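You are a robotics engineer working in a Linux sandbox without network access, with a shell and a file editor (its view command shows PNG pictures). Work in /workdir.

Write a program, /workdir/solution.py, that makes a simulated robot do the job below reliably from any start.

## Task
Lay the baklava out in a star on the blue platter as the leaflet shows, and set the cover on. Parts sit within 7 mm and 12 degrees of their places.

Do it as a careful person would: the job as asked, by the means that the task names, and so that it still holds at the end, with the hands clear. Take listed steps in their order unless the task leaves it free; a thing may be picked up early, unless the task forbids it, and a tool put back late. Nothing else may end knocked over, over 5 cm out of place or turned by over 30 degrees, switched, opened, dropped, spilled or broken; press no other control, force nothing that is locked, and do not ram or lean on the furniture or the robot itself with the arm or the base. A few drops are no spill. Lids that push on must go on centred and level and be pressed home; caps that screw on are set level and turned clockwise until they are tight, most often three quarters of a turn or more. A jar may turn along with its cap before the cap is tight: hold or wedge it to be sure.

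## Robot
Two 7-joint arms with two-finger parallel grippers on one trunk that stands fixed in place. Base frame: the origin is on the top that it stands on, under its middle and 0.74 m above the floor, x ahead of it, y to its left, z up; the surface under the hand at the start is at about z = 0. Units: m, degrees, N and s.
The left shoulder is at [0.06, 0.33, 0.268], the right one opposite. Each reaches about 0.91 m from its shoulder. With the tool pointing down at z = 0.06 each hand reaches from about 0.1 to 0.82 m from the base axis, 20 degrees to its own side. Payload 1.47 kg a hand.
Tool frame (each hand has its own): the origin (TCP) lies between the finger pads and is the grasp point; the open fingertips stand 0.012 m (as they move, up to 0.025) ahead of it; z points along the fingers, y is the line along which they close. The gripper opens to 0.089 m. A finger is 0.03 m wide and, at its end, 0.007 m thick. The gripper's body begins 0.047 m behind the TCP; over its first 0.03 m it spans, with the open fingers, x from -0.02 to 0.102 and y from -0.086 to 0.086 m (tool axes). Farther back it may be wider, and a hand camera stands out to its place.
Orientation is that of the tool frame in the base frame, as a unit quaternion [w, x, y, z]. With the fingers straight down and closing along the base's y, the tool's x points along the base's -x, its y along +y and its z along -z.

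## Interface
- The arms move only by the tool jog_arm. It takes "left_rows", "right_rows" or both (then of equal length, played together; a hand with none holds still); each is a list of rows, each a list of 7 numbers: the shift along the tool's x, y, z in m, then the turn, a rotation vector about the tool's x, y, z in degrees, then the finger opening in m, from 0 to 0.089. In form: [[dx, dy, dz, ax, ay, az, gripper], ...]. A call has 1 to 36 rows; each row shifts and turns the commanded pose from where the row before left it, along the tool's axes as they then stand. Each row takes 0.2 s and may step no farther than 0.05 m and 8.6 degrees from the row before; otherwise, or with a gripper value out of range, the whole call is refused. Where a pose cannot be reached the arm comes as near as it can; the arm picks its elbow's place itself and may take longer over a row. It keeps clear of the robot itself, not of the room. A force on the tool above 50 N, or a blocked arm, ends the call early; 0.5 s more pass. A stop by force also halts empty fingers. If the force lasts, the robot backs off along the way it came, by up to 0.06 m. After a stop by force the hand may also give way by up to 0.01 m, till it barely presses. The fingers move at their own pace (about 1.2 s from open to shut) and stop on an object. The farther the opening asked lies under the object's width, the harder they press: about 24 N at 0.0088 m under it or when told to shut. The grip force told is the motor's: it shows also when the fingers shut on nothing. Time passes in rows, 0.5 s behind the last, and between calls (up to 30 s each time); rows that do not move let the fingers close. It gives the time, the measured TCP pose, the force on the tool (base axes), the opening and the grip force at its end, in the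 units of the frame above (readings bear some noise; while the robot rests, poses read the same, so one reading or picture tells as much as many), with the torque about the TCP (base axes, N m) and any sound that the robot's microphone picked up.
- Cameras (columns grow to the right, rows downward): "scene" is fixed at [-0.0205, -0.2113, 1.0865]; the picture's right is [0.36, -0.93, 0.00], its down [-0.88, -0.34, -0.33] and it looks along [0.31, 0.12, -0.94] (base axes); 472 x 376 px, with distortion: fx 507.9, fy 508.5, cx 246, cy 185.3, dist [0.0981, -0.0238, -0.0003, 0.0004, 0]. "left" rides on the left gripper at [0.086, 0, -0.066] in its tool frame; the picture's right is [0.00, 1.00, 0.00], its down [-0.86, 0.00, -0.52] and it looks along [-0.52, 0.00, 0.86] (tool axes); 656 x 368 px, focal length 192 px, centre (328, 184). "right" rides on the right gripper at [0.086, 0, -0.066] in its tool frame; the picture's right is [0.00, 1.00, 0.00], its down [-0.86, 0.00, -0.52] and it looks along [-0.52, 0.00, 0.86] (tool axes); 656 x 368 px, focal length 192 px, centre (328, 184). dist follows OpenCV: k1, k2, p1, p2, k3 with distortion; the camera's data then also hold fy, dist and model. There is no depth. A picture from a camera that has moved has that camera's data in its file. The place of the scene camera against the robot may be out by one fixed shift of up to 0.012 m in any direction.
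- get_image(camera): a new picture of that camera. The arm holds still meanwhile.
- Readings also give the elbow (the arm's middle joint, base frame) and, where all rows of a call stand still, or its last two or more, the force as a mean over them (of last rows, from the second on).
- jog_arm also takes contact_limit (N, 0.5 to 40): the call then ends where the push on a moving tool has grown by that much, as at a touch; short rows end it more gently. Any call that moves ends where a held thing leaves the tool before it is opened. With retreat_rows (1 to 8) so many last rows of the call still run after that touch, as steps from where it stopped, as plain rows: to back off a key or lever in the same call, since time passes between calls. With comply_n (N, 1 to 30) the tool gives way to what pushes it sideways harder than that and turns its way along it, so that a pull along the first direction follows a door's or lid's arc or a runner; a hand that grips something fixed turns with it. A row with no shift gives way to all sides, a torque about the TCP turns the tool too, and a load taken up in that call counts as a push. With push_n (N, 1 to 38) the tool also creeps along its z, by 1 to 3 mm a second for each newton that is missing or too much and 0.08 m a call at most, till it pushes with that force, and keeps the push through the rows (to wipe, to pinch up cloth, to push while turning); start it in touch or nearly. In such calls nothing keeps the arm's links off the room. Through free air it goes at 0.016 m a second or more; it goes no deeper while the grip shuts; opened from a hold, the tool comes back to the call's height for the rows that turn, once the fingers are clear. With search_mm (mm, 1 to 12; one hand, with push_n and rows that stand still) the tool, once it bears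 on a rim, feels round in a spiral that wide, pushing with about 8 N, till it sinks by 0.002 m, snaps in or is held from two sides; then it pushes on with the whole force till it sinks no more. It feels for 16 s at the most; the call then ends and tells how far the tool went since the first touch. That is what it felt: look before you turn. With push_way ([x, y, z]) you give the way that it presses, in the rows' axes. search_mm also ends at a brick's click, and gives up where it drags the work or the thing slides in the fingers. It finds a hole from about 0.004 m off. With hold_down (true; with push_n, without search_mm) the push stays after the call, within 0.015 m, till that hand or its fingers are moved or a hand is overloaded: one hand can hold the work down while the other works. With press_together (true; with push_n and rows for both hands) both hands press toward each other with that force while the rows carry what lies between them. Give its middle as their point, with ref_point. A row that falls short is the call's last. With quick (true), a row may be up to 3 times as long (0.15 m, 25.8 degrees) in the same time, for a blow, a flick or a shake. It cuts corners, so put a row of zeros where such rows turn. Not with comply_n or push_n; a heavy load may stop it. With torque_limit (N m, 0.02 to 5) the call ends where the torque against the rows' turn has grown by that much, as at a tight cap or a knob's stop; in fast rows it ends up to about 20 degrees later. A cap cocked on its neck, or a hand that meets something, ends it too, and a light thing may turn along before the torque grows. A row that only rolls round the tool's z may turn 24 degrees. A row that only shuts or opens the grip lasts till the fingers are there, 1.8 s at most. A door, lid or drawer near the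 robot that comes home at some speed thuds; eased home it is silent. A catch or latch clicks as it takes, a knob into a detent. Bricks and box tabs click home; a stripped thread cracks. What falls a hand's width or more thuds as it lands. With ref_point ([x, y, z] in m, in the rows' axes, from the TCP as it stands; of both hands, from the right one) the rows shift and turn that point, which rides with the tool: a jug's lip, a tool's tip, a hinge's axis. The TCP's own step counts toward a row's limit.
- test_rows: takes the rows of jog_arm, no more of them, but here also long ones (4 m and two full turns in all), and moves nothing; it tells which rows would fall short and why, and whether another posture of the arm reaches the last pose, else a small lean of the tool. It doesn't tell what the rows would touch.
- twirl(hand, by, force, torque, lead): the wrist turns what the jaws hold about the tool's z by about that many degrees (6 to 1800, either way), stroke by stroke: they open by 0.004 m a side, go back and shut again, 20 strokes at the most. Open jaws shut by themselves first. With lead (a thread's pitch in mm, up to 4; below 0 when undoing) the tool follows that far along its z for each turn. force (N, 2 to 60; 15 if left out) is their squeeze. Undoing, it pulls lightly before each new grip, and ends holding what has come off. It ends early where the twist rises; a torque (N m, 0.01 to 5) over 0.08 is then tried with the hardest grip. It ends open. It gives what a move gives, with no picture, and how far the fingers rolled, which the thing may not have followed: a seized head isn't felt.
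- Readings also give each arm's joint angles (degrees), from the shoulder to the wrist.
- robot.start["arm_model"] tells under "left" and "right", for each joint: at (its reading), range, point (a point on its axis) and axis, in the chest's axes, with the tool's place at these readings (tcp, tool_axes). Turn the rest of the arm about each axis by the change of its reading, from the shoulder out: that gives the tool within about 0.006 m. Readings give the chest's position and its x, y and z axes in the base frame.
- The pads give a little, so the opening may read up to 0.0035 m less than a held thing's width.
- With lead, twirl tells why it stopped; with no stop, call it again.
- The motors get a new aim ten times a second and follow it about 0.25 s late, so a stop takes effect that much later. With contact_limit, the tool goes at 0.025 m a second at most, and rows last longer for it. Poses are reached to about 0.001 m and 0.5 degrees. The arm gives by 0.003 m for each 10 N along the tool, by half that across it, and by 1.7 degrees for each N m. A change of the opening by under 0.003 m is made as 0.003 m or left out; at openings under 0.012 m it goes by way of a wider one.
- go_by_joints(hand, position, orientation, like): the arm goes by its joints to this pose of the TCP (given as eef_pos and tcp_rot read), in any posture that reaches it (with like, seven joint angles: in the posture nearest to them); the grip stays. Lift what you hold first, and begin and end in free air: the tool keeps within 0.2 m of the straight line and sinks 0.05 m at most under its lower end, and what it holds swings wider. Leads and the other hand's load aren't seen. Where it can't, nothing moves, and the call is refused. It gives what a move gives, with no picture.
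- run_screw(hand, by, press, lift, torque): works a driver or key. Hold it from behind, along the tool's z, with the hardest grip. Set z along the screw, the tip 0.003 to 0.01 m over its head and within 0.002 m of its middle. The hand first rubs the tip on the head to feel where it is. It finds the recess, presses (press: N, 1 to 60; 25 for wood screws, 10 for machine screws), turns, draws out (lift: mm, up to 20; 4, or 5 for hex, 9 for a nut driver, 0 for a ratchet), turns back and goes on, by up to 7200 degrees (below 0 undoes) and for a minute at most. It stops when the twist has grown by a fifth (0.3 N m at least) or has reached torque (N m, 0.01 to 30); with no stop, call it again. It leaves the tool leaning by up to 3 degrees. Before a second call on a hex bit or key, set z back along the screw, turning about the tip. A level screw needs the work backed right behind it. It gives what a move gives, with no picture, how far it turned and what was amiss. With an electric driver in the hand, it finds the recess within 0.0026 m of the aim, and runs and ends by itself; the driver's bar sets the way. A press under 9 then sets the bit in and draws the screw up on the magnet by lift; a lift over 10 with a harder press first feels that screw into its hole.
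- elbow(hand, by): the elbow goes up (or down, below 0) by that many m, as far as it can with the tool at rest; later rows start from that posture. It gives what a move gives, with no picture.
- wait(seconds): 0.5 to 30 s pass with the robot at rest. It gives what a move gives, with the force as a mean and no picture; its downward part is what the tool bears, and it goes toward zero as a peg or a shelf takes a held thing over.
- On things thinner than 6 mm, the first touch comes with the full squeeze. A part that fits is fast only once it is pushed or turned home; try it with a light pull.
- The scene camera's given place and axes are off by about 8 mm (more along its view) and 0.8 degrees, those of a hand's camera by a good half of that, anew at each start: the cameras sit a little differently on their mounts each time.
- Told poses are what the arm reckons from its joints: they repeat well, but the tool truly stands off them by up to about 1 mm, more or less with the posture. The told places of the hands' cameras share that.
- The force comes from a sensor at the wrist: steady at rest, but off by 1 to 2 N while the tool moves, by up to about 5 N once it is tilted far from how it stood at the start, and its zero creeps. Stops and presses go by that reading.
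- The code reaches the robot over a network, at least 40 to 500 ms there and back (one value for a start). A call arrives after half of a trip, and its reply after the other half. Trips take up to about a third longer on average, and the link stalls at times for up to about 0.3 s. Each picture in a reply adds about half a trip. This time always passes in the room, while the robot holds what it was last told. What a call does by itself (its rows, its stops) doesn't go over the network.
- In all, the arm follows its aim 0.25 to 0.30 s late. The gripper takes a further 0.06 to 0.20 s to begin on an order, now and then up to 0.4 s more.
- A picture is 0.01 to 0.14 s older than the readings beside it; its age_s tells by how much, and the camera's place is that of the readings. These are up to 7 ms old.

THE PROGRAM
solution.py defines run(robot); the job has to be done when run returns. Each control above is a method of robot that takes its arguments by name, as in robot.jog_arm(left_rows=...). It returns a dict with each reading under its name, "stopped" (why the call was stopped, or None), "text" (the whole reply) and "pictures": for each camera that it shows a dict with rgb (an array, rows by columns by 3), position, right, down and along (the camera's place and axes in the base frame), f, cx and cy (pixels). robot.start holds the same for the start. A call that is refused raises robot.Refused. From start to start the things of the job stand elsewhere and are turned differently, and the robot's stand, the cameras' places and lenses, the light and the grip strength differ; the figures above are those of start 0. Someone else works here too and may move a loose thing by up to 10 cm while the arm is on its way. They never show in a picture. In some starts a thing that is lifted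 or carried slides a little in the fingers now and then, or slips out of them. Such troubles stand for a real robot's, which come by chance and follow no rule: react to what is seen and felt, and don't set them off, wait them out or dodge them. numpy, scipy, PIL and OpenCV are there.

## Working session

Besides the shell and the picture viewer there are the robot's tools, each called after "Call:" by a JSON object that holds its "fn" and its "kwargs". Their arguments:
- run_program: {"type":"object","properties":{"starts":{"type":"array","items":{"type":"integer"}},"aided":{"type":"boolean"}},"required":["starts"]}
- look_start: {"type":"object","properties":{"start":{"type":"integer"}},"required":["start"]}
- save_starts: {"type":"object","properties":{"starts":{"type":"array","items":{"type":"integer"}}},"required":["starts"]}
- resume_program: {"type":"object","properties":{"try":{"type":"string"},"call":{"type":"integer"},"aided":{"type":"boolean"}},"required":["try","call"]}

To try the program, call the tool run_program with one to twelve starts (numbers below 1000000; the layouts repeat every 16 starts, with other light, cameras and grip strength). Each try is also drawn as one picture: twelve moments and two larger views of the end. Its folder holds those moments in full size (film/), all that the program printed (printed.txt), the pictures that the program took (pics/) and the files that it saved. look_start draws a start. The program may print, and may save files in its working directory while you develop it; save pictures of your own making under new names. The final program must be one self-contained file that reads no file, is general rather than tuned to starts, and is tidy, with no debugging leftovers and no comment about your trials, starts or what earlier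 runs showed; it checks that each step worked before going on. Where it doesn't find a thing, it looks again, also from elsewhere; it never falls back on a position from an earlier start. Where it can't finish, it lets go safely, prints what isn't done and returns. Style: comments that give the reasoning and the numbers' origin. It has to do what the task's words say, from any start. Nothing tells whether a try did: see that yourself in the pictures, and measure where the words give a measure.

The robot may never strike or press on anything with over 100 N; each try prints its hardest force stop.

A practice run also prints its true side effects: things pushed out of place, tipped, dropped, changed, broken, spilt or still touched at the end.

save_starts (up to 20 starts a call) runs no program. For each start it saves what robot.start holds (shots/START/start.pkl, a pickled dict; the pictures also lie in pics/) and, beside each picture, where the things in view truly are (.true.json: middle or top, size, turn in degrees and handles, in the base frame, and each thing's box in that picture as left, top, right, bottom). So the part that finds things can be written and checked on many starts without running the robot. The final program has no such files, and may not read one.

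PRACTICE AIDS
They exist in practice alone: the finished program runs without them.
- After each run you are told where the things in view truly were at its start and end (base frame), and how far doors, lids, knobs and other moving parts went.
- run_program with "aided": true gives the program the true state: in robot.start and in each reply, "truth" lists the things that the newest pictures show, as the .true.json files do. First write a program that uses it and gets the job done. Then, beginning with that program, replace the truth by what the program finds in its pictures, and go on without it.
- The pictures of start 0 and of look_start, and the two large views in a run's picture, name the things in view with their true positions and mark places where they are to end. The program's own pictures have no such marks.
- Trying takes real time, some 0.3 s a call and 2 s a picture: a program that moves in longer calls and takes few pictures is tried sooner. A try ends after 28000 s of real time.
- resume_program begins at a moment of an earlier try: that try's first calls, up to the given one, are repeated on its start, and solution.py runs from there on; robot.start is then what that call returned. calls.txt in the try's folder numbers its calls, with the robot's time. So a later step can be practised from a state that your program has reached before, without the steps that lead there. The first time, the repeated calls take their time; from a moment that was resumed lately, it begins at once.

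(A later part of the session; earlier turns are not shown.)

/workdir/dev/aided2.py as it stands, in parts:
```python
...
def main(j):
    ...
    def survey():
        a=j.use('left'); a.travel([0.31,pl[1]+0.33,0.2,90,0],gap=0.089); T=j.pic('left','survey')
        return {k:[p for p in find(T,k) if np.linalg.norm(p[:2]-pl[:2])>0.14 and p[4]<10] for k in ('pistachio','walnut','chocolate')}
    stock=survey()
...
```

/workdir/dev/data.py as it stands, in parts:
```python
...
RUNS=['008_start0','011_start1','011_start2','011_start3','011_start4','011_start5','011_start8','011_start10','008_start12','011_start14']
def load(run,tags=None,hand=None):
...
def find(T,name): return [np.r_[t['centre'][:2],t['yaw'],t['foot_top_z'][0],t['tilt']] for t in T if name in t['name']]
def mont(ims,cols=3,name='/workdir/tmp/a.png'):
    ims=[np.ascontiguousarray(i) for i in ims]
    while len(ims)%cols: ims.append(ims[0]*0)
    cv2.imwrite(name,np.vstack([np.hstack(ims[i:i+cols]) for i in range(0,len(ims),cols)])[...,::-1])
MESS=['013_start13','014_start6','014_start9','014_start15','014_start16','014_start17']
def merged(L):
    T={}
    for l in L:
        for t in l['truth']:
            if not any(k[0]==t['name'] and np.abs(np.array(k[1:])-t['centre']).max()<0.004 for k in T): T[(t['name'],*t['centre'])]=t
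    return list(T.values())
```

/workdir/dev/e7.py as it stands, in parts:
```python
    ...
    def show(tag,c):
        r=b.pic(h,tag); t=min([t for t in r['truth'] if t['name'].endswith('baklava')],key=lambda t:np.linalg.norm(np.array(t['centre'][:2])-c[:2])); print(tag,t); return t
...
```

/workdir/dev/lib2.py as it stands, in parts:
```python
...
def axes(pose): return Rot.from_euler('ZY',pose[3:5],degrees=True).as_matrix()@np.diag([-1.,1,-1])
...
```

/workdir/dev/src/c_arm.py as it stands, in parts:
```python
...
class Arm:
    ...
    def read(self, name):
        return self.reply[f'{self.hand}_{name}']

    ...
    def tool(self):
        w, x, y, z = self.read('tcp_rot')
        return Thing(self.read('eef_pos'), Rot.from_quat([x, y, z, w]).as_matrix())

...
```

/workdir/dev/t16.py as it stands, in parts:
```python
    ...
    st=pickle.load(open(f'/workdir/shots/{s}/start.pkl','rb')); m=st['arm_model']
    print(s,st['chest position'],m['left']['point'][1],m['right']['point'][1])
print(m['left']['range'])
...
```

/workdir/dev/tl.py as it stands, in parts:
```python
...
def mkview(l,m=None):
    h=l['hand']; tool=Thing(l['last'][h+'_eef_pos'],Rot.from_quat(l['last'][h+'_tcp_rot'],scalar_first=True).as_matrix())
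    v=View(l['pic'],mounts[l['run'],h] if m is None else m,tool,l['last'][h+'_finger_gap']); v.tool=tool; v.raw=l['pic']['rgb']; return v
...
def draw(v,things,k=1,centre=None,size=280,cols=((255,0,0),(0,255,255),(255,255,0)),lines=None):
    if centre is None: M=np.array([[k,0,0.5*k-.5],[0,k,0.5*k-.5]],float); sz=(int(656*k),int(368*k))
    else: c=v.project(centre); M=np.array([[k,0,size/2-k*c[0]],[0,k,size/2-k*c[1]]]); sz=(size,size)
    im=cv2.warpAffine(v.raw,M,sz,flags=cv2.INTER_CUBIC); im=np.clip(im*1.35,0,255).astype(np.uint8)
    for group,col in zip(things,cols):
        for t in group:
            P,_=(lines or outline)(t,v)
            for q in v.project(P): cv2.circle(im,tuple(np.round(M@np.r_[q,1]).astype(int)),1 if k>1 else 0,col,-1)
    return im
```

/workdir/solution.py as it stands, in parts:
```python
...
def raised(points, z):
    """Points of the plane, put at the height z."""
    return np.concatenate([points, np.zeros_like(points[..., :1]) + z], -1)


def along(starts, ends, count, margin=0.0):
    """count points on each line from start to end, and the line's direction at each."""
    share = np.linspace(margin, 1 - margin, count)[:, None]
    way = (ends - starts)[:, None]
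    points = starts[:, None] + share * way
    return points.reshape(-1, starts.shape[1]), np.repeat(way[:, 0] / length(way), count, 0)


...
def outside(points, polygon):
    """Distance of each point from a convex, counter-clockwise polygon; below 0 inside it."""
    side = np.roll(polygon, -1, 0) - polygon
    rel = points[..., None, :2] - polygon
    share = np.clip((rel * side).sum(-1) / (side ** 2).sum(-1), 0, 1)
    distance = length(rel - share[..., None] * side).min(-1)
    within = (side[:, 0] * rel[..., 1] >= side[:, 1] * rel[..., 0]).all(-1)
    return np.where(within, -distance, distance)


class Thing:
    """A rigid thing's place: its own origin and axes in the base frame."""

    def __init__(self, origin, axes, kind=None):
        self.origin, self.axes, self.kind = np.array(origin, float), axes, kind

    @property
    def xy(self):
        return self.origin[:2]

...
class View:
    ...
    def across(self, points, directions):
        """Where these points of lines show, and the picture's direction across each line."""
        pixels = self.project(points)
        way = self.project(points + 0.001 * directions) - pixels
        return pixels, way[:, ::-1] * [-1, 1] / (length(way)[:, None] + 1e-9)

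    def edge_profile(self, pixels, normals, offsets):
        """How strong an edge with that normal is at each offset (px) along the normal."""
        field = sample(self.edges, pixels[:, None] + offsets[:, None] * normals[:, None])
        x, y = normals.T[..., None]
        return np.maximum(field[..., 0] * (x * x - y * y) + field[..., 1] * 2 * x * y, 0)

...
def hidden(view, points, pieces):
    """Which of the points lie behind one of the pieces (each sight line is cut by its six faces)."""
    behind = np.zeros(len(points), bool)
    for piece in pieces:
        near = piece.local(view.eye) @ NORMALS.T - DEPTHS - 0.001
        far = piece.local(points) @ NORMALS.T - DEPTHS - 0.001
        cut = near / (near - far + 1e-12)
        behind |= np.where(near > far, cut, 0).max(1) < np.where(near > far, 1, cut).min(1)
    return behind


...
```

```bash
cd /workdir/dev; cp -r src src_old; cat > src/a_head.py <<'E'
"""Lay twelve baklava out in a star on the platter, step by step as on the leaflet, and set the cover on.

Everything is found with the hand cameras, by fitting the things' known shapes to edges in the pictures. The
program keeps a plan of the table, picks each move from it and checks the plan in a close picture before every
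grasp, before every release and after it. Whenever something is not as expected, it frees the hand, looks the
table over again and goes on from what it finds. Units are m, degrees and N.
"""
import itertools
from collections import namedtuple

import cv2
import numpy as np
from scipy.ndimage import gaussian_filter1d, maximum_filter, maximum_filter1d
from scipy.optimize import least_squares
from scipy.spatial import ConvexHull
from scipy.spatial.transform import Rotation as Rot

# ---------------------------------------------------------------------------------------------------- geometry

UP = np.array([0.0, 0.0, 1.0])


def unit(degrees):
    return np.stack([np.cos(np.radians(degrees)), np.sin(np.radians(degrees))], -1)


def bearing(vector):
    return np.degrees(np.arctan2(vector[1], vector[0]))


def wrap(degrees, period=360):
    return (degrees + period / 2) % period - period / 2


def length(vectors):
    return np.linalg.norm(vectors, axis=-1)


def turned(order, angles):
    return Rot.from_euler(order, angles, degrees=True).as_matrix()


def raised(points, z):
    """Points of the plane, put at the height z."""
    return np.concatenate([points, np.zeros_like(points[..., :1]) + z], -1)


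def along(starts, ends, count, margin):
    """count points on each line from start to end, and the line's direction at each."""
    share = np.linspace(margin, 1 - margin, count)[:, None]
    way = (ends - starts)[:, None]
    points = starts[:, None] + share * way
    return points.reshape(-1, starts.shape[1]), np.repeat(way[:, 0] / length(way), count, 0)


def around(corners, count, margin=0.1):
    """The same for the sides of a polygon."""
    return along(corners, np.roll(corners, -1, 0), count, margin)


def hexagon(apothem):
    return apothem / np.cos(np.pi / 6) * unit(60 * np.arange(6))


def rectangle(x, y):
    return np.array([[x, y], [-x, y], [-x, -y], [x, -y]]) / 2


def outside(points, polygon):
    """Distance of each point from a convex, counter-clockwise polygon; below 0 inside it."""
    side = np.roll(polygon, -1, 0) - polygon
    rel = points[..., None, :2] - polygon
    share = np.clip((rel * side).sum(-1) / (side ** 2).sum(-1), 0, 1)
    distance = length(rel - share[..., None] * side).min(-1)
    within = (side[:, 0] * rel[..., 1] >= side[:, 1] * rel[..., 0]).all(-1)
    return np.where(within, -distance, distance)


class Thing:
    """A rigid thing's place: its own origin and axes in the base frame."""

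    def __init__(self, origin, axes, kind=None):
        self.origin, self.axes, self.kind = np.array(origin, float), axes, kind

    @property
    def xy(self):
        return self.origin[:2]

    @property
    def yaw(self):
        return bearing(self.axes[:, 0])

    @property
    def tilt(self):
        return np.degrees(np.arccos(np.clip(self.axes[2, 2], -1, 1)))

    def world(self, points):
        return self.origin + points @ self.axes.T

    def local(self, points):
        return (points - self.origin) @ self.axes

    def flat(self, polygon):
        return self.world(raised(polygon, 0))[:, :2]

    def attach(self, part):
        """The place in the base frame of a part that is given in this thing's frame."""
        return Thing(self.world(part.origin), self.axes @ part.axes, part.kind)

    def relative(self, other):
        """The other thing's place in this thing's frame."""
        return Thing(self.local(other.origin), self.axes.T @ other.axes, other.kind)

    def moved(self, twist):
        """The thing shifted by twist[:3] and turned about its origin by the rotation vector twist[3:]."""
        turn = Rot.from_rotvec(twist[3:], degrees=True).as_matrix()
        return Thing(self.origin + twist[:3], turn @ self.axes, self.kind)

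    def put(self, place):
        self.origin, self.axes = place.origin, place.axes


def standing(xy, z, yaw, kind=None):
    return Thing([*xy, z], turned('z', yaw), kind)


# ------------------------------------------------------------------------------- the things' shapes, as measured

# A piece is a 60 degree rhombus that narrows a little downward. Its origin is its middle, x its long diagonal.
KINDS = ('pistachio', 'walnut', 'chocolate')
WIDTH, HEIGHT = 0.0348, 0.025  # between opposite sides; from bottom to top
COATING = 0.0007  # the chocolate ones are that much wider
FILLING = (-0.27, 0.27)  # the edges of the dark band on the sides, in half heights
RHOMBUS = WIDTH * np.array([[1, 0], [0, 3 ** -0.5], [-1, 0], [0, -3 ** -0.5]])
CORNERS = np.vstack([raised(RHOMBUS, HEIGHT / 2), raised(0.96 * RHOMBUS, -HEIGHT / 2)])
NORMALS = np.vstack([raised(unit(np.array([60, 120, 240, 300])), 0), UP, -UP])  # four sides, top, bottom
DEPTHS = (CORNERS @ NORMALS.T).max(0)
EDGES = np.array([edge for i, j in enumerate((1, 2, 3, 0))  # each as its two corners and its two faces
                  for edge in ((i, j, i, 4), (i + 4, j + 4, i, 5), (j, j + 4, i, j))])
TOPPLED = np.degrees(np.arctan2(WIDTH, HEIGHT))  # tilted farther than this, a piece falls on its side

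# Dishes and the cover have their origin in the middle of their underside.
Dish = namedtuple('Dish', 'outline floor rim wall')  # floor and rim are heights, wall is the rim's width
PLATTER = Dish(hexagon(0.1185), 0.007, 0.018, 0.006)
TRAY = Dish(rectangle(0.27, 0.30), 0.004, 0.012, 0.012)
COVER, COVER_BARS = hexagon(0.1067), (0.002, 0.052)  # the middle lines of its two gold frames
KNOB_WIDTH, KNOB_TOP = 0.030, 0.083

# The leaflet's four steps, scaled from its view from above: kind, distance from the platter's middle, bearing of
# the first of three places from the platter's right-hand corner, and the long diagonal's turn from that bearing.
LEAFLET = (('pistachio', 0.049, 30, 0), ('pistachio', 0.049, 90, 0),
           ('walnut', 0.084, 0, 90), ('chocolate', 0.084, 60, 90))
PIECES = 3 * len(LEAFLET)
E
cat > src/b_vision.py <<'E'

# ------------------------------------------------------------------------------------------------------ seeing

# Steps in which a shape is moved to fit it. Each moves a piece's corners by about 1 mm, which is about a pixel.
ANY_WAY = np.diag([0.001, 0.001, 0.001, 2.5, 2.5, 2.5])
SLIDE, ROCK = ANY_WAY[[0, 1, 5]], ANY_WAY[[2, 3, 4]]
ROCK_TOP = ROCK + np.pad(np.cross(UP * HEIGHT / 2, np.radians(ROCK[:, 3:])), ((0, 0), (0, 3)))  # about its top
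BROAD = np.array([1, 1, 1, 0.2, 0.2, 0.2])  # dishes and cover are five times as wide, so they turn by less
MOUNT_PLAY = np.array([0.005, 0.005, 0.005, 0.5, 0.5, 0.5])  # the stated error of a hand camera's place
FAINT = 0.04  # a change of 4 % a pixel counts as half an edge; wood grain and noise stay under it


class View:
    """A hand camera's picture, with what is needed to compare it with a shape.

    mount is the correction to the camera's told place (shift and turn); tool and gap say where the fingers are.
    """

    def __init__(self, picture, mount, tool, gap):
        self.told = Thing(picture['position'], Rot.from_matrix(np.column_stack(
            [picture['right'], picture['down'], picture['along']])).as_matrix())
        self.mount, self.tool, self.focal = mount, tool, picture['f']
        self.middle = np.array([picture['cx'], picture['cy']]) - 0.5
        self.rgb = cv2.GaussianBlur(np.float32(picture['rgb']), (0, 0), 0.8)
        self.edges = edge_field(self.rgb)
        # The gripper's body fills the lowest 36 rows; a box for the pad and one for the links cover each finger.
        self.free = np.zeros(self.rgb.shape[:2], np.float32)
        self.free[3:-36, 3:-3] = 1
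        for side in (1, -1):
            for wide, tip in ((0.016, 0.026), (0.05, -0.022)):
                box = itertools.product((-0.017, 0.017), side * (gap / 2 + np.array([-0.001, wide])), (-0.06, tip))
                hull = cv2.convexHull(np.int32(self.project(tool.world(np.array(list(box))))))
                cv2.fillConvexPoly(self.free, hull, 0)

    @property
    def eye(self):
        return self.told.world(self.mount[:3])

    def project(self, points, mount=None):
        mount = self.mount if mount is None else mount
        seen = (self.told.local(points) - mount[:3]) @ Rot.from_rotvec(mount[3:], degrees=True).as_matrix()
        return self.middle + self.focal * seen[..., :2] / np.maximum(seen[..., 2:], 0.005)

    def shows(self, points):
        return sample(self.free, self.project(points)[None])[0] > 0.99

    def overlooks(self, points):
        """Whether the points are seen within 54 degrees of straight down; flatter sights measure badly."""
        return length(self.eye - points) < 1.7 * (self.eye - points)[..., 2]

    def across(self, points, directions):
        """Where these points of lines show, and the picture's direction across each line."""
        pixels = self.project(points)
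        way = self.project(points + 0.001 * directions) - pixels
        return pixels, way[:, ::-1] * [-1, 1] / (length(way)[:, None] + 1e-9)

    def edge_profile(self, pixels, normals, offsets):
        """How strong an edge with that normal is at each offset (px) along the normal."""
        field = sample(self.edges, pixels[:, None] + offsets[:, None] * normals[:, None])
        x, y = normals.T[..., None]
        return np.maximum(field[..., 0] * (x * x - y * y) + field[..., 1] * 2 * x * y, 0)

    def gold_profile(self, pixels, normals, offsets):
        """Likewise, how much yellower than its surroundings a stripe of 3 to 8 px is: a bar of the cover."""
        _, green, blue = sample(self.rgb, pixels[:, None] + offsets[:, None] * normals[:, None]).transpose(2, 0, 1)
        gold = (green - blue) / (green + blue + 10)
        beside = gaussian_filter1d(gold, 3, axis=1)
        return np.maximum(beside - np.maximum(np.roll(beside, 12, 1), np.roll(beside, -12, 1)), 0)


def sample(image, pixels):
    return cv2.remap(image, np.float32(pixels), None, cv2.INTER_LINEAR)


def edge_field(rgb):
    """Edges of brightness and colour as vectors of twice their angle, so that dark-light equals light-dark.

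    They are divided by the local brightness, which takes out shadows and the camera's exposure.
    """
    light = cv2.GaussianBlur(rgb.mean(2), (0, 0), 4)[..., None] + 15
    mixed = rgb @ np.float32([[0.33, 0.8, -0.6], [0.33, 0, 1.2], [0.33, -0.8, -0.6]])  # grey, red-blue, green
    gx, gy = (cv2.Sobel(mixed, -1, *way, scale=1 / 8) / light for way in ((1, 0), (0, 1)))
    strength = np.sqrt((gx ** 2 + gy ** 2).sum(2, keepdims=True)) + 1e-6
    return np.dstack([(gx ** 2 - gy ** 2).sum(2), (2 * gx * gy).sum(2)]) / strength


def fit(thing, views, lines, motions, search, trace=View.edge_profile):
    """Move a thing by a mix of the motions till its lines(thing, view) lie on edges in the views.

    All mixes of up to search steps are tried, then the best is refined. Gives the thing and the share of its lines
    that was met; fewer than 35 points in sight count as partly missed.
    """
    offsets = np.arange(-20, 20.1, 0.5)

    def measure():
        """The edges (0 to 1) across each point of the lines, and how far each motion shifts that point."""
        profiles, slopes = [np.zeros((0, len(offsets)))], [np.zeros((0, len(motions)))]
        for view in views:
            points, directions = lines(thing, view)
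            if len(points):
                pixels, normals = view.across(points, directions)
                shifts = [view.project(thing.moved(motion).world(thing.local(points))) - pixels for motion in motions]
                profiles.append(trace(view, pixels, normals, offsets))
                slopes.append((shifts * normals).sum(2).T)
        strength = np.vstack(profiles) ** 2
        return strength / (maximum_filter1d(strength, 7, axis=1) + FAINT ** 2), np.vstack(slopes)

    def met(steps):
        index = np.clip(np.rint(2 * (steps @ slope.T - offsets[0])).astype(int), 0, len(offsets) - 1)
        return profile[np.arange(len(profile)), index].sum(-1) / max(len(profile), 35)

    if search:
        profile, slope = measure()
        mixes = np.array(list(itertools.product(range(-search, search + 1), repeat=len(motions))))
        thing = thing.moved(mixes[met(mixes).argmax()] @ motions)
    profile, slope = measure()
    mix = np.zeros(len(motions))
    for width in np.geomspace(1.5, 0.7, 20):
        weight = profile * np.exp(-0.5 * ((offsets - (slope @ mix)[:, None]) / width) ** 2)
        mix = np.linalg.solve(slope.T * weight.sum(1) @ slope + np.eye(len(mix)), slope.T @ (weight @ offsets))
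    return thing.moved(mix @ motions), met(mix)


def scan(views, z, polygon, yaws, cell, count):
    """Up to count places, likeliest first, where the polygon shows at the height z.

    The pictures are laid on a map of that plane; only edges that truly lie in it coincide and add up.
    """
    eyes = np.array([view.eye[:2] for view in views])
    xs, ys = (np.arange(low, high, cell) for low, high in zip(eyes.min(0) - 0.22, eyes.max(0) + 0.22))
    grid = raised(np.dstack(np.meshgrid(xs, ys)), z)
    field, seen = 0, 0
    for view in views:
        pixels = view.project(grid)
        valid = (sample(view.free, pixels) > 0.99) & view.overlooks(grid)
        edges = edge_field(cv2.GaussianBlur(sample(view.rgb, pixels), (0, 0), 0.6))
        field = field + edges * (valid / (length(edges) + FAINT))[..., None]
        seen = seen + valid
    field = np.float32(field / np.maximum(seen, 2)[..., None])
    half = int(length(polygon).max() / cell) + 2
    scores = []
    for yaw in yaws:
        points, ways = around(standing([0, 0], 0, yaw).flat(polygon), 60)
        kernel = np.zeros((2 * half + 1, 2 * half + 1, 2), np.float32)
        column, row = (np.rint(points / cell).astype(int) + half).T
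        np.add.at(kernel, (row, column), -unit(2 * bearing(ways.T)) / len(points))
        scores.append(sum(cv2.filter2D(field[..., i], -1, kernel[..., i], borderType=cv2.BORDER_CONSTANT)
                          for i in (0, 1)))
    scores = np.array(scores)
    peaks = np.argwhere((scores == maximum_filter(scores, 7, mode='wrap')) & (scores > 0.15))
    peaks = sorted(map(tuple, peaks), key=lambda peak: -scores[peak])[:count]
    return [standing(grid[row, column, :2], z, yaws[k]) for k, row, column in peaks]


def hidden(view, points, pieces):
    """Which of the points lie behind one of the pieces (each sight line is cut by its six faces)."""
    behind = np.zeros(len(points), bool)
    for piece in pieces:
        near = piece.local(view.eye) @ NORMALS.T - DEPTHS - 0.001
        far = piece.local(points) @ NORMALS.T - DEPTHS - 0.001
        cut = near / (near - far + 1e-12)
        behind |= np.where(near > far, cut, 0).max(1) < np.where(near > far, 1, cut).min(1)
    return behind


def neighbours(piece, pieces):
    """The pieces near enough to hide it; one within 0.015 m is the piece itself."""
    return [other for other in pieces if 0.015 < length(other.origin - piece.origin) < 0.1]


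def overlap(piece, other):
    points = other.local(piece.world(np.vstack([share * CORNERS for share in (0, 0.35, 0.7)])))
    return (points @ NORMALS.T < DEPTHS).all(1).any()


def outline(piece, view, others):
    """Points on the piece's visible edges, with their directions. The upright edges hardly show."""
    facing = piece.local(view.eye) @ NORMALS.T > DEPTHS
    lying = piece.tilt > TOPPLED
    ends = CORNERS[EDGES[facing[EDGES[:, 2:]].any(1) & (lying | (EDGES[:, 3] > 3)), :2]]
    top = CORNERS[EDGES[::3, :2]]
    if lying:
        ends = np.vstack([ends, *(top[facing[:4]] * [0.96, 0.96, level] for level in FILLING)])
    elif piece.kind == 'pistachio':
        ends = np.vstack([ends, top * [0.78, 0.78, 1]])  # the green field's border
    points, directions = along(piece.world(ends[:, 0]), piece.world(ends[:, 1]), 10, 0.12)
    seen = view.shows(points) & ~hidden(view, points, others)
    return points[seen], directions[seen]


def fit_piece(piece, views, pieces, motions=SLIDE, search=4):
    others = neighbours(piece, pieces)
    return fit(piece, views, lambda thing, view: outline(thing, view, others), motions, search)


def garnish(piece, views, pieces, face=1):
    """The kind that the piece's top (or bottom: face -1) shows, and how plainly: about 1 for a clear sight.

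    Pistachio has a field greener than its border, walnut a dark middle and chocolate a light one. Only ratios
    within the piece are used, so light and colour cast drop out; glare only weakens them, so the best views count.
    """
    rings = [around(share * RHOMBUS, 5)[0] for share in (0.13, 0.55, 0.89)]
    points = piece.world(raised(np.vstack(rings), face * HEIGHT / 2))
    signs = []
    for view in views:
        sight = piece.local(view.eye)
        seen = view.shows(points) & ~hidden(view, points, neighbours(piece, pieces))
        if face * sight[2] > 0.45 * length(sight) and seen.mean() > 0.85:
            middle, field, border = np.log(sample(view.rgb, view.project(points).reshape(3, -1, 2)) + 5)
            greener = (np.median(field, 0) - np.median(border, 0)) @ [-1, 1, 0]
            lighter = middle[:, 1].mean() - np.median(field[:, 1])
            signs.append([greener / 0.35, -lighter / 0.4, lighter / 0.9])  # over each kind's usual contrast
    sign = np.percentile(signs, 75, axis=0) if signs else np.zeros(3)
    return KINDS[sign.argmax()], sign.max()


def settle(guess, views, floor, pieces):
    """Fit a guess at a piece; it is taken as tilted only where that fits clearly better than standing."""
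    views = [view for view in views if view.overlooks(guess.origin)]
    if guess.tilt > TOPPLED:
        return fit_piece(Thing([*guess.xy, floor(guess.xy) + WIDTH / 2], guess.axes), views, pieces, search=6)
    low = guess.origin[2] < PLATTER.floor + HEIGHT / 2 + 0.002
    piece = standing(guess.xy, floor(guess.xy) + HEIGHT / 2 if low else guess.origin[2], guess.yaw)
    piece.kind = garnish(piece, views, pieces)[0]
    level, level_score = piece, score = fit_piece(piece, views, pieces)
    if score < 0.3:
        return piece, 0
    for motions, search in ((ROCK_TOP, 5), (SLIDE, 2), (ROCK_TOP, 5), (ANY_WAY, 0)):
        piece, score = fit_piece(piece, views, pieces, motions, search)
    if low and (score < level_score + 0.06 or piece.tilt < 6 and abs(piece.origin - level.origin)[2] < 0.004):
        piece, score = level, level_score
    piece.kind, sign = garnish(piece, views, pieces)
    return piece, score * (sign > 0.4)


def find_pieces(views, floor):
    """The pieces in the views: standing, propped on a rim or a neighbour, stacked, or lying on a side."""
    yaws = np.arange(0, 180, 6)
    guesses = [top.moved([0, 0, -HEIGHT / 2, 0, 0, 0])
               for z, count in ((0.005 + HEIGHT, 24), (0.005 + 1.5 * HEIGHT, 12), (0.005 + 2 * HEIGHT, 4))
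               for top in scan(views, z, RHOMBUS, yaws, 0.002, count)]
    for side in scan(views, 0.005 + WIDTH, rectangle(0.038, HEIGHT), yaws, 0.002, 30):
        # The middle of a lying piece is a quarter of a side (0.01 m) off that of its upper side, one way or the other.
        guesses += [Thing([*side.xy + 0.01 * unit(yaw), 0.005 + WIDTH / 2], turned('ZXZ', [yaw, 90, -30]))
                    for yaw in (side.yaw, side.yaw + 180)]
    found = []
    # A true piece has about 0.7 of its edges met, a chance likeness under 0.5. The plain ones are taken first, as
    # they explain what is hidden of the others.
    for enough in (0.62, 0.55):
        for guess in guesses:
            if len(found) < PIECES and all(length(guess.origin - other.origin) > 0.02 for other in found):
                piece, score = settle(guess, views, floor, found)
                if score > enough and not any(overlap(piece, other) for other in found):
                    found.append(piece)
    return found


def rim_marks(platter, view, pieces, reach):
    """Where blue ends within reach (px) of the platter's outline: its points, their pixels and normals."""
    own, ways = around(raised(PLATTER.outline, PLATTER.rim), 20, 0.06)
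    points = platter.world(own)
    pixels, normals = view.across(points, ways @ platter.axes.T)
    offsets = np.arange(-reach, reach + 0.1, 0.25)
    colour = sample(view.rgb, pixels[:, None] + offsets[:, None] * normals[:, None])
    rise = 4 * gaussian_filter1d(colour[..., 0] - colour[..., 2], 3, axis=1, order=1)
    best = offsets[rise.argmax(1)]
    seen = view.shows(points) & ~hidden(view, points, pieces)
    good = seen & (rise.max(1) > 0.1 * colour[..., 0].max(1)) & (abs(best) < reach - 1)
    return own[good], (pixels + best[:, None] * normals)[good], normals[good], seen.sum()


def fit_platter(platter, views, pieces=(), calibrate=False):
    """The platter fitted to its blue rim, or None if under half of the rim is there.

    Seen from three sides, the rim also tells how the camera truly sits on the hand: calibrate corrects the mount.
    """
    mount, before = views[0].mount, views[0].mount.copy()

    def misses(x):
        moved, trial = platter.moved(x[:3] @ SLIDE), x[3:] * MOUNT_PLAY if calibrate else None
        return np.concatenate([((view.project(moved.world(own), trial) - pixels) * normals).sum(1)
                               for view, (own, pixels, normals, _) in zip(views, marks)])

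    for reach in (14, 5):
        marks = [rim_marks(platter, view, pieces, reach) for view in views]
        best = least_squares(lambda x: np.r_[misses(x), 0.05 * x[:3], 0.5 * x[3:]],
                             np.r_[0, 0, 0, mount / MOUNT_PLAY if calibrate else []], loss='soft_l1', f_scale=0.3).x
        share = (abs(misses(best)) < 1.5).sum() / max(sum(mark[3] for mark in marks), 50)
        platter = platter.moved(best[:3] @ SLIDE)
        if calibrate:
            mount[:] = best[3:] * MOUNT_PLAY
    if share > 0.5:
        return platter
    mount[:] = before
    return None


def find_platter(views):
    for guess in scan(views, PLATTER.rim, PLATTER.outline, np.arange(0, 60, 4), 0.004, 2):
        platter = fit_platter(standing(guess.xy, 0, guess.yaw), views, calibrate=True)
        if platter:
            return platter
    return None


def ring_lines(polygon, heights):
    """The lines, for fit, of a thing that shows as this polygon at these heights."""
    own, ways = np.hstack([around(raised(polygon, z), 12) for z in heights])

    def lines(thing, view):
        seen = view.shows(thing.world(own))
        return thing.world(own[seen]), ways[seen] @ thing.axes.T
    return lines


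def best_of(fits, enough):
    thing, score = max(fits, key=lambda one: one[1], default=(None, 0))
    return thing if score > enough else None


def find_tray(views):
    return best_of([fit(standing(guess.xy, 0, guess.yaw), views, ring_lines(TRAY.outline, [TRAY.rim]), SLIDE * BROAD, 6)
                    for guess in scan(views, TRAY.rim, TRAY.outline, np.arange(0, 180, 4), 0.004, 1)], 0.5)


def fit_cover(cover, views, stages=(SLIDE, ROCK)):
    lines = ring_lines(COVER, COVER_BARS)
    for motions in stages:
        cover, _ = fit(cover, views, lines, motions * BROAD, 5, View.gold_profile)
    return fit(cover, views, lines, ANY_WAY * BROAD, 0, View.gold_profile)


def find_cover(views):
    """The cover, be it on the table, on the platter or propped on the rim or on pieces."""
    return best_of([fit_cover(standing(guess.xy, z, guess.yaw), views, (3 * ROCK, 2 * SLIDE, ROCK, SLIDE))
                    for z in (0.003, 0.02)
                    for guess in scan(views, z + COVER_BARS[1], COVER, np.arange(0, 60, 4), 0.003, 2)], 0.4)
E
cat > t12.py <<'E'
from tl import *
import time
for r in MESS:
    t0=time.time(); L=load(r,['cover']); V=[mkview(l) for l in L]; t=find(merged(L),'cover')[0]
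    for z in (0.003,0.02):
      for c in scan(V,z+0.052,COVER,np.arange(0,60,4),0.003,2):
        p,s=fit_cover(standing(c.xy,z,c.yaw),V,(3*ROCK,2*SLIDE,ROCK,SLIDE)); print(round(s,2),((p.origin-[*t[:2],0])*1e3).round(1),round(wrap(p.yaw-t[2],60),1),round(p.tilt,1),end='; ')
    print(round(time.time()-t0,1))
rng=np.random.default_rng(0)
for tag in ('coverhover','covergrip','coverlift','coverover','coverdone'):
  E=[]
  for r in RUNS:
    for l in load(r,[tag]):
        v=mkview(l); t=find(l['truth'],'cover')[0]; c=standing(t[:2],t[3],t[2])
        p,s=fit_cover(c.moved(rng.uniform(-3,3,6)@(ANY_WAY*BROAD)),[v]); _,s2=fit_cover(c.moved([*0.03*unit(rng.uniform(0,360)),0,0,0,0]),[v])
        if t[4]: print(r,p.origin-c.origin,p.tilt,s); continue
        E.append([s,s2,length(p.xy-c.xy)*1e3,(p.origin-c.origin)[2]*1e3,abs(wrap(p.yaw-t[2],60)),p.tilt])
  print(tag,np.min(E,0).round(2),np.max(E,0).round(2))
E
sed -i 's/(lines or outline)(t,v)/lines(t,v) if lines else outline(t,v,())/' tl.py; python t12.py
```

```text
0.6 [ 0.3 -0.5  0.7] -0.4 0.4; 0.22 [32.4 18.   2. ] -0.2 3.8; 0.58 [ 0.4 -0.3  0.5] -0.4 1.2; 0.54 [ 0.5 -1.6  0.7] -0.6 2.4; 0.4
0.62 [-0.2  0.4  0.7] 0.5 0.3; 0.22 [31.4 -6.2  0.6] 0.3 0.9; 0.61 [-0.2  0.5  0.7] 0.5 0.7; 0.55 [ 0.3 -0.1  0.3] 0.4 2.0; 0.4
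0.58 [-1.   0.4  1. ] -0.3 0.5; 0.15 [35.5 -8.1  0.2] 1.0 3.8; 0.59 [-1.   0.4  1. ] -0.3 0.6; 0.56 [-0.8  0.1  0.7] -0.2 1.4; 0.4
0.6 [0.8 1.  0.7] 0.3 0.2; 0.23 [ 21.5 -11.9  -0.4] -0.4 3.7; 0.57 [0.4 0.7 0.7] 0.4 1.6; 0.45 [3.6 1.8 1.3] 0.9 4.3; 0.4
0.58 [ 0.1 -0.7  1.2] 0.3 0.5; 0.2 [-13.5 -27.6   1.5] 2.9 8.4; 0.58 [ 0.1 -0.7  1.2] 0.4 0.5; 0.55 [ 0.1 -0.8  0.8] 0.5 1.1; 0.4
0.52 [-0.8  0.8  1. ] -0.1 0.3; 0.16 [-17.4  34.   -0.7] 1.5 4.9; 0.5 [-0.7  1.3  1. ] -0.3 1.7; 0.07 [37.8 38.6 18. ] 9.8 11.7; 0.4
coverhover [ 0.61  0.12  0.42 -0.04  0.04  0.02] [0.78 0.33 1.66 0.92 0.55 1.49]
covergrip [ 0.72  0.14  0.35 -0.41  0.02  0.17] [0.79 0.4  1.52 0.64 0.45 0.41]
coverlift [ 0.71  0.08  0.24 -0.9   0.02  0.08] [0.8  0.3  1.76 0.7  0.44 0.5 ]
coverover [0.65 0.07 0.06 0.18 0.05 0.12] [0.79 0.32 1.56 1.78 0.75 0.51]
011_start5 [ 0.0029 -0.001   0.0068] 2.323558649971128 0.6562376065566198
coverdone [0.56 0.11 0.48 0.57 0.   0.09] [0.71 0.31 2.11 1.45 0.61 0.95]
```

```bash
cd /workdir/dev; python - <<'E'
s=open('src/b_vision.py').read()
a=s.index('SLIDE, ROCK = ANY_WAY'); b=s.index('BROAD = ')
s=s[:a]+'SLIDE, ROCK = ANY_WAY[[0, 1, 5]], ANY_WAY[[2, 3, 4]]\n'+s[b:]
s=s.replace('''def fit(thing, views''','''def pivoted(motions, height):
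    """The same motions, turning about a point that high above the thing's origin: its top, which shows best."""
    return np.hstack([motions[:, :3] + np.cross(height * UP, np.radians(motions[:, 3:])), motions[:, 3:]])


def fit(thing, views''')
s=s.replace('''    for motions, search in ((ROCK_TOP, 5), (SLIDE, 2), (ROCK_TOP, 5), (ANY_WAY, 0)):''','''    rock = pivoted(ROCK, HEIGHT / 2)
    for motions, search in ((rock, 5), (SLIDE, 2), (rock, 5), (ANY_WAY, 0)):''')
a=s.index('def fit_cover'); 
s=s[:a]+'''def fit_cover(cover, views, strides=(1,)):
    """The cover fitted to its gold frames; each stride is a round of searching with steps that many times as long."""
    lines = ring_lines(COVER, COVER_BARS)
    for stride, motions in itertools.product(strides, (SLIDE * BROAD, pivoted(ROCK * BROAD, COVER_BARS[1]))):
        cover, _ = fit(cover, views, lines, stride * motions, 5, View.gold_profile)
    return fit(cover, views, lines, ANY_WAY * BROAD, 0, View.gold_profile)


def find_cover(views):
    """The cover, be it on the table, on the platter or propped on the rim or on pieces."""
    return best_of([fit_cover(standing(guess.xy, z, guess.yaw), views, (3, 2, 1)) for z in (0.003, 0.02)
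                    for guess in scan(views, z + COVER_BARS[1], COVER, np.arange(0, 60, 4), 0.003, 2)], 0.35)
'''
open('src/b_vision.py','w').write(s)
E
cat > t8.py <<'E'
from tl import *
import time
ims=[]
for r in MESS:
    L=load(r,['cover']); c=find_cover([mkview(l) for l in L]); t=find(merged(L),'cover')[0]; print(r,'cover',((c.origin-[*t[:2],0])*1e3).round(1),round(c.tilt,1))
    A=load(r,('tray0','messFalse','messTrue'),'left')+load(r,['calib'],'right'); t=find(merged(A),'tray')[0]; tr=standing(t[:2],0,t[2])
    for k in range(0,len(A),3):
        L=A[k:k+3]; V=[mkview(l) for l in L]; T=merged(L); p=(find(T,'sided') or find(merged(A),'sided'))[0]; pl=standing(p[:2],0,p[2]); mid=V[0].tool.xy
        floor=lambda xy: 0.007 if outside(xy,pl.flat(PLATTER.outline))<0 else 0.004 if outside(xy,tr.flat(TRAY.outline))<0 else 0
        o=[(round(float(s),2),round(float(length(g.xy-tr.xy)*1e3),1)) for g,s in [fit(standing(guess.xy, 0, guess.yaw), V, ring_lines(TRAY.outline, [TRAY.rim]), SLIDE * BROAD, 6) for guess in scan(V, TRAY.rim, TRAY.outline, np.arange(0, 180, 4), 0.004, 2)]]
        t0=time.time(); F=[f for f in find_pieces(V,floor) if length(f.xy-mid)<0.22]; dt=time.time()-t0
        TP=[t for t in T if t['name'].endswith('baklava')]; used=set(); E=[[0,0]]
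        for f in F:
            i=np.argmin([length(f.origin-t['centre']) for t in TP]); t=TP[i]; e=length(f.origin-t['centre'])*1e3; used.add(i) if e<8 else 0
            if e>3 or abs(t['tilt']-f.tilt)>4 or f.kind not in (None,t['name'].split()[0]):
                print('     ',f.kind,f.origin.round(3),round(wrap(f.yaw,180)),round(f.tilt),'true',t['name'][:4],t['centre'],t['yaw'],t['tilt'],length(f.xy-mid).round(2))
                ims+=[draw(v,[[f]],3,f.origin,230) for v in sorted(V,key=lambda v:length(v.eye-f.origin))[:2]]
            elif not t['tilt']: E.append([e,abs(wrap(f.yaw-t['yaw'],180))])
        M=[t for i,t in enumerate(TP) if i not in used and length(t['centre'][:2]-mid)<0.19]
        for t in M: ims+=[draw(v,[],3,np.array(t['centre']),230) for v in sorted(V,key=lambda v:length(v.eye-t['centre']))[:2]]
        print('  ',L[0]['tag'],o,len(F),np.max(E,0).round(1),round(dt,1),[(t['name'][:4],t['centre'],t['tilt'],float(length(t['centre'][:2]-mid).round(2))) for t in M])
mont(ims,8)
E
python t8.py
```

```text
013_start13 cover [ 0.3 -0.6  0.8] 0.1
   tray0 [(0.53, 1.4), (0.55, 15.8)] 12 [1.6 0.9] 1.8 []
   messFalse [(0.23, 300.5), (0.24, 284.4)] 3 [1.  0.5] 2.8 []
   messFalse [(0.59, 1.5), (0.54, 15.8)] 9 [1.7 1.1] 2.3 []
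   messTrue [(0.2, 294.9), (0.25, 299.1)] 4 [1.  0.4] 2.6 []
   messTrue [(0.55, 1.2), (0.55, 16.9)] 8 [1.6 1.3] 2.4 []
   calib [(0.23, 302.0), (0.21, 360.5)] 4 [1.3 0.7] 2.6 []
014_start6 cover [-0.2  0.5  0.7] 0.2
   tray0 [(0.61, 1.6), (0.47, 16.3)] 12 [2.1 0.9] 1.7 []
      None [0.374 0.037 0.021] -35 90 true choc [0.386, 0.084, 0.017] -67.0 0 0.21
   messFalse [(0.32, 301.6), (0.3, 294.5)] 5 [2.7 0.5] 2.7 []
   messFalse [(0.58, 1.3), (0.52, 16.2)] 9 [2.2 0.9] 2.5 []
   messTrue [(0.3, 293.8), (0.28, 296.6)] 6 [2.8 0.5] 2.6 []
   messTrue [(0.57, 1.5), (0.45, 16.2)] 7 [2.1 0.9] 2.6 []
   calib [(0.27, 296.4), (0.32, 291.5)] 6 [1.7 0.6] 2.7 []
014_start9 cover [-1.   0.4  1. ] 0.5
   tray0 [(0.53, 1.8), (0.57, 17.5)] 12 [2.6 1.4] 1.8 []
   messFalse [(0.34, 302.0), (0.23, 300.1)] 4 [1.4 0.9] 3.0 []
   messFalse [(0.6, 1.5), (0.55, 17.2)] 8 [2.3 1. ] 2.6 []
   messTrue [(0.37, 307.6), (0.24, 299.8)] 4 [1.5 1.3] 3.0 []
   messTrue [(0.58, 1.5), (0.52, 15.4)] 8 [2.4 1.1] 2.6 []
   calib [(0.3, 289.1), (0.29, 288.7)] 4 [0.7 0.8] 2.8 []
014_start15 cover [0.8 1.  0.7] 0.2
   tray0 [(0.69, 1.0), (0.53, 20.5)] 12 [1.4 1.1] 1.8 []
      walnut [0.338 0.033 0.042] 39 7 true waln [0.354, 0.059, 0.017] 38.0 0 0.2
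   messFalse [(0.24, 294.8), (0.26, 281.9)] 6 [1.1 0.8] 2.8 []
   messFalse [(0.54, 0.7), (0.51, 16.3)] 10 [1.6 0.9] 2.5 []
      walnut [0.337 0.033 0.042] 40 8 true waln [0.354, 0.059, 0.017] 39.0 0 0.2
   messTrue [(0.25, 280.8), (0.27, 297.8)] 6 [1.5 1. ] 2.8 [('waln', [0.285, -0.119, 0.02], 0, 0.04)]
   messTrue [(0.56, 1.3), (0.5, 16.2)] 9 [1.8 0.7] 2.7 []
   calib [(0.22, 283.5), (0.25, 296.0)] 5 [1.5 0.8] 2.9 [('waln', [0.285, -0.119, 0.02], 0, 0.04)]
014_start16 cover [ 0.1 -0.7  1.2] 0.4
   tray0 [(0.6, 1.6), (0.46, 20.5)] 12 [1.2 0.7] 1.8 []
   messFalse [(0.32, 279.1), (0.28, 289.8)] 2 [0.5 0.1] 3.0 [('choc', [0.368, -0.019, 0.013], 0, 0.15)]
   messFalse [(0.6, 2.1), (0.56, 15.7)] 10 [1.3 0.4] 2.5 []
      walnut [ 0.37  -0.038  0.007] -62 15 true choc [0.368, -0.019, 0.013] -64.0 0 0.13
   messTrue [(0.26, 291.6), (0.29, 278.6)] 4 [0.8 0.6] 2.9 [('choc', [0.368, -0.019, 0.013], 0, 0.15), ('choc', [0.268, -0.128, 0.02], 0, 0.04)]
   messTrue [(0.64, 1.9), (0.55, 15.6)] 8 [1.5 1.3] 2.6 []
   calib [(0.26, 292.5), (0.28, 278.9)] 4 [2.  0.8] 2.9 [('choc', [0.268, -0.128, 0.02], 0, 0.04)]
014_start17 cover [-0.8  0.7  1.1] 0.5
   tray0 [(0.59, 0.4), (0.49, 17.4)] 12 [1.5 1.4] 1.8 []
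   messFalse [(0.43, 297.1), (0.38, 306.5)] 3 [1.2 0.8] 3.0 [('choc', [0.382, 0.047, 0.013], 0, 0.15)]
   messFalse [(0.57, 0.7), (0.52, 19.4)] 9 [2.4 1.4] 2.6 []
      walnut [ 0.436 -0.107  0.025] 88 13 true waln [0.438, -0.106, 0.026] -91.0 21 0.1
   messTrue [(0.37, 305.9), (0.32, 392.1)] 5 [1.3 1. ] 2.9 [('choc', [0.382, 0.047, 0.013], 0, 0.15)]
   messTrue [(0.55, 1.5), (0.52, 17.2)] 7 [2.1 1.3] 2.8 []
   calib [(0.44, 296.4), (0.37, 278.1)] 6 [1.1 0.6] 2.9 []
```

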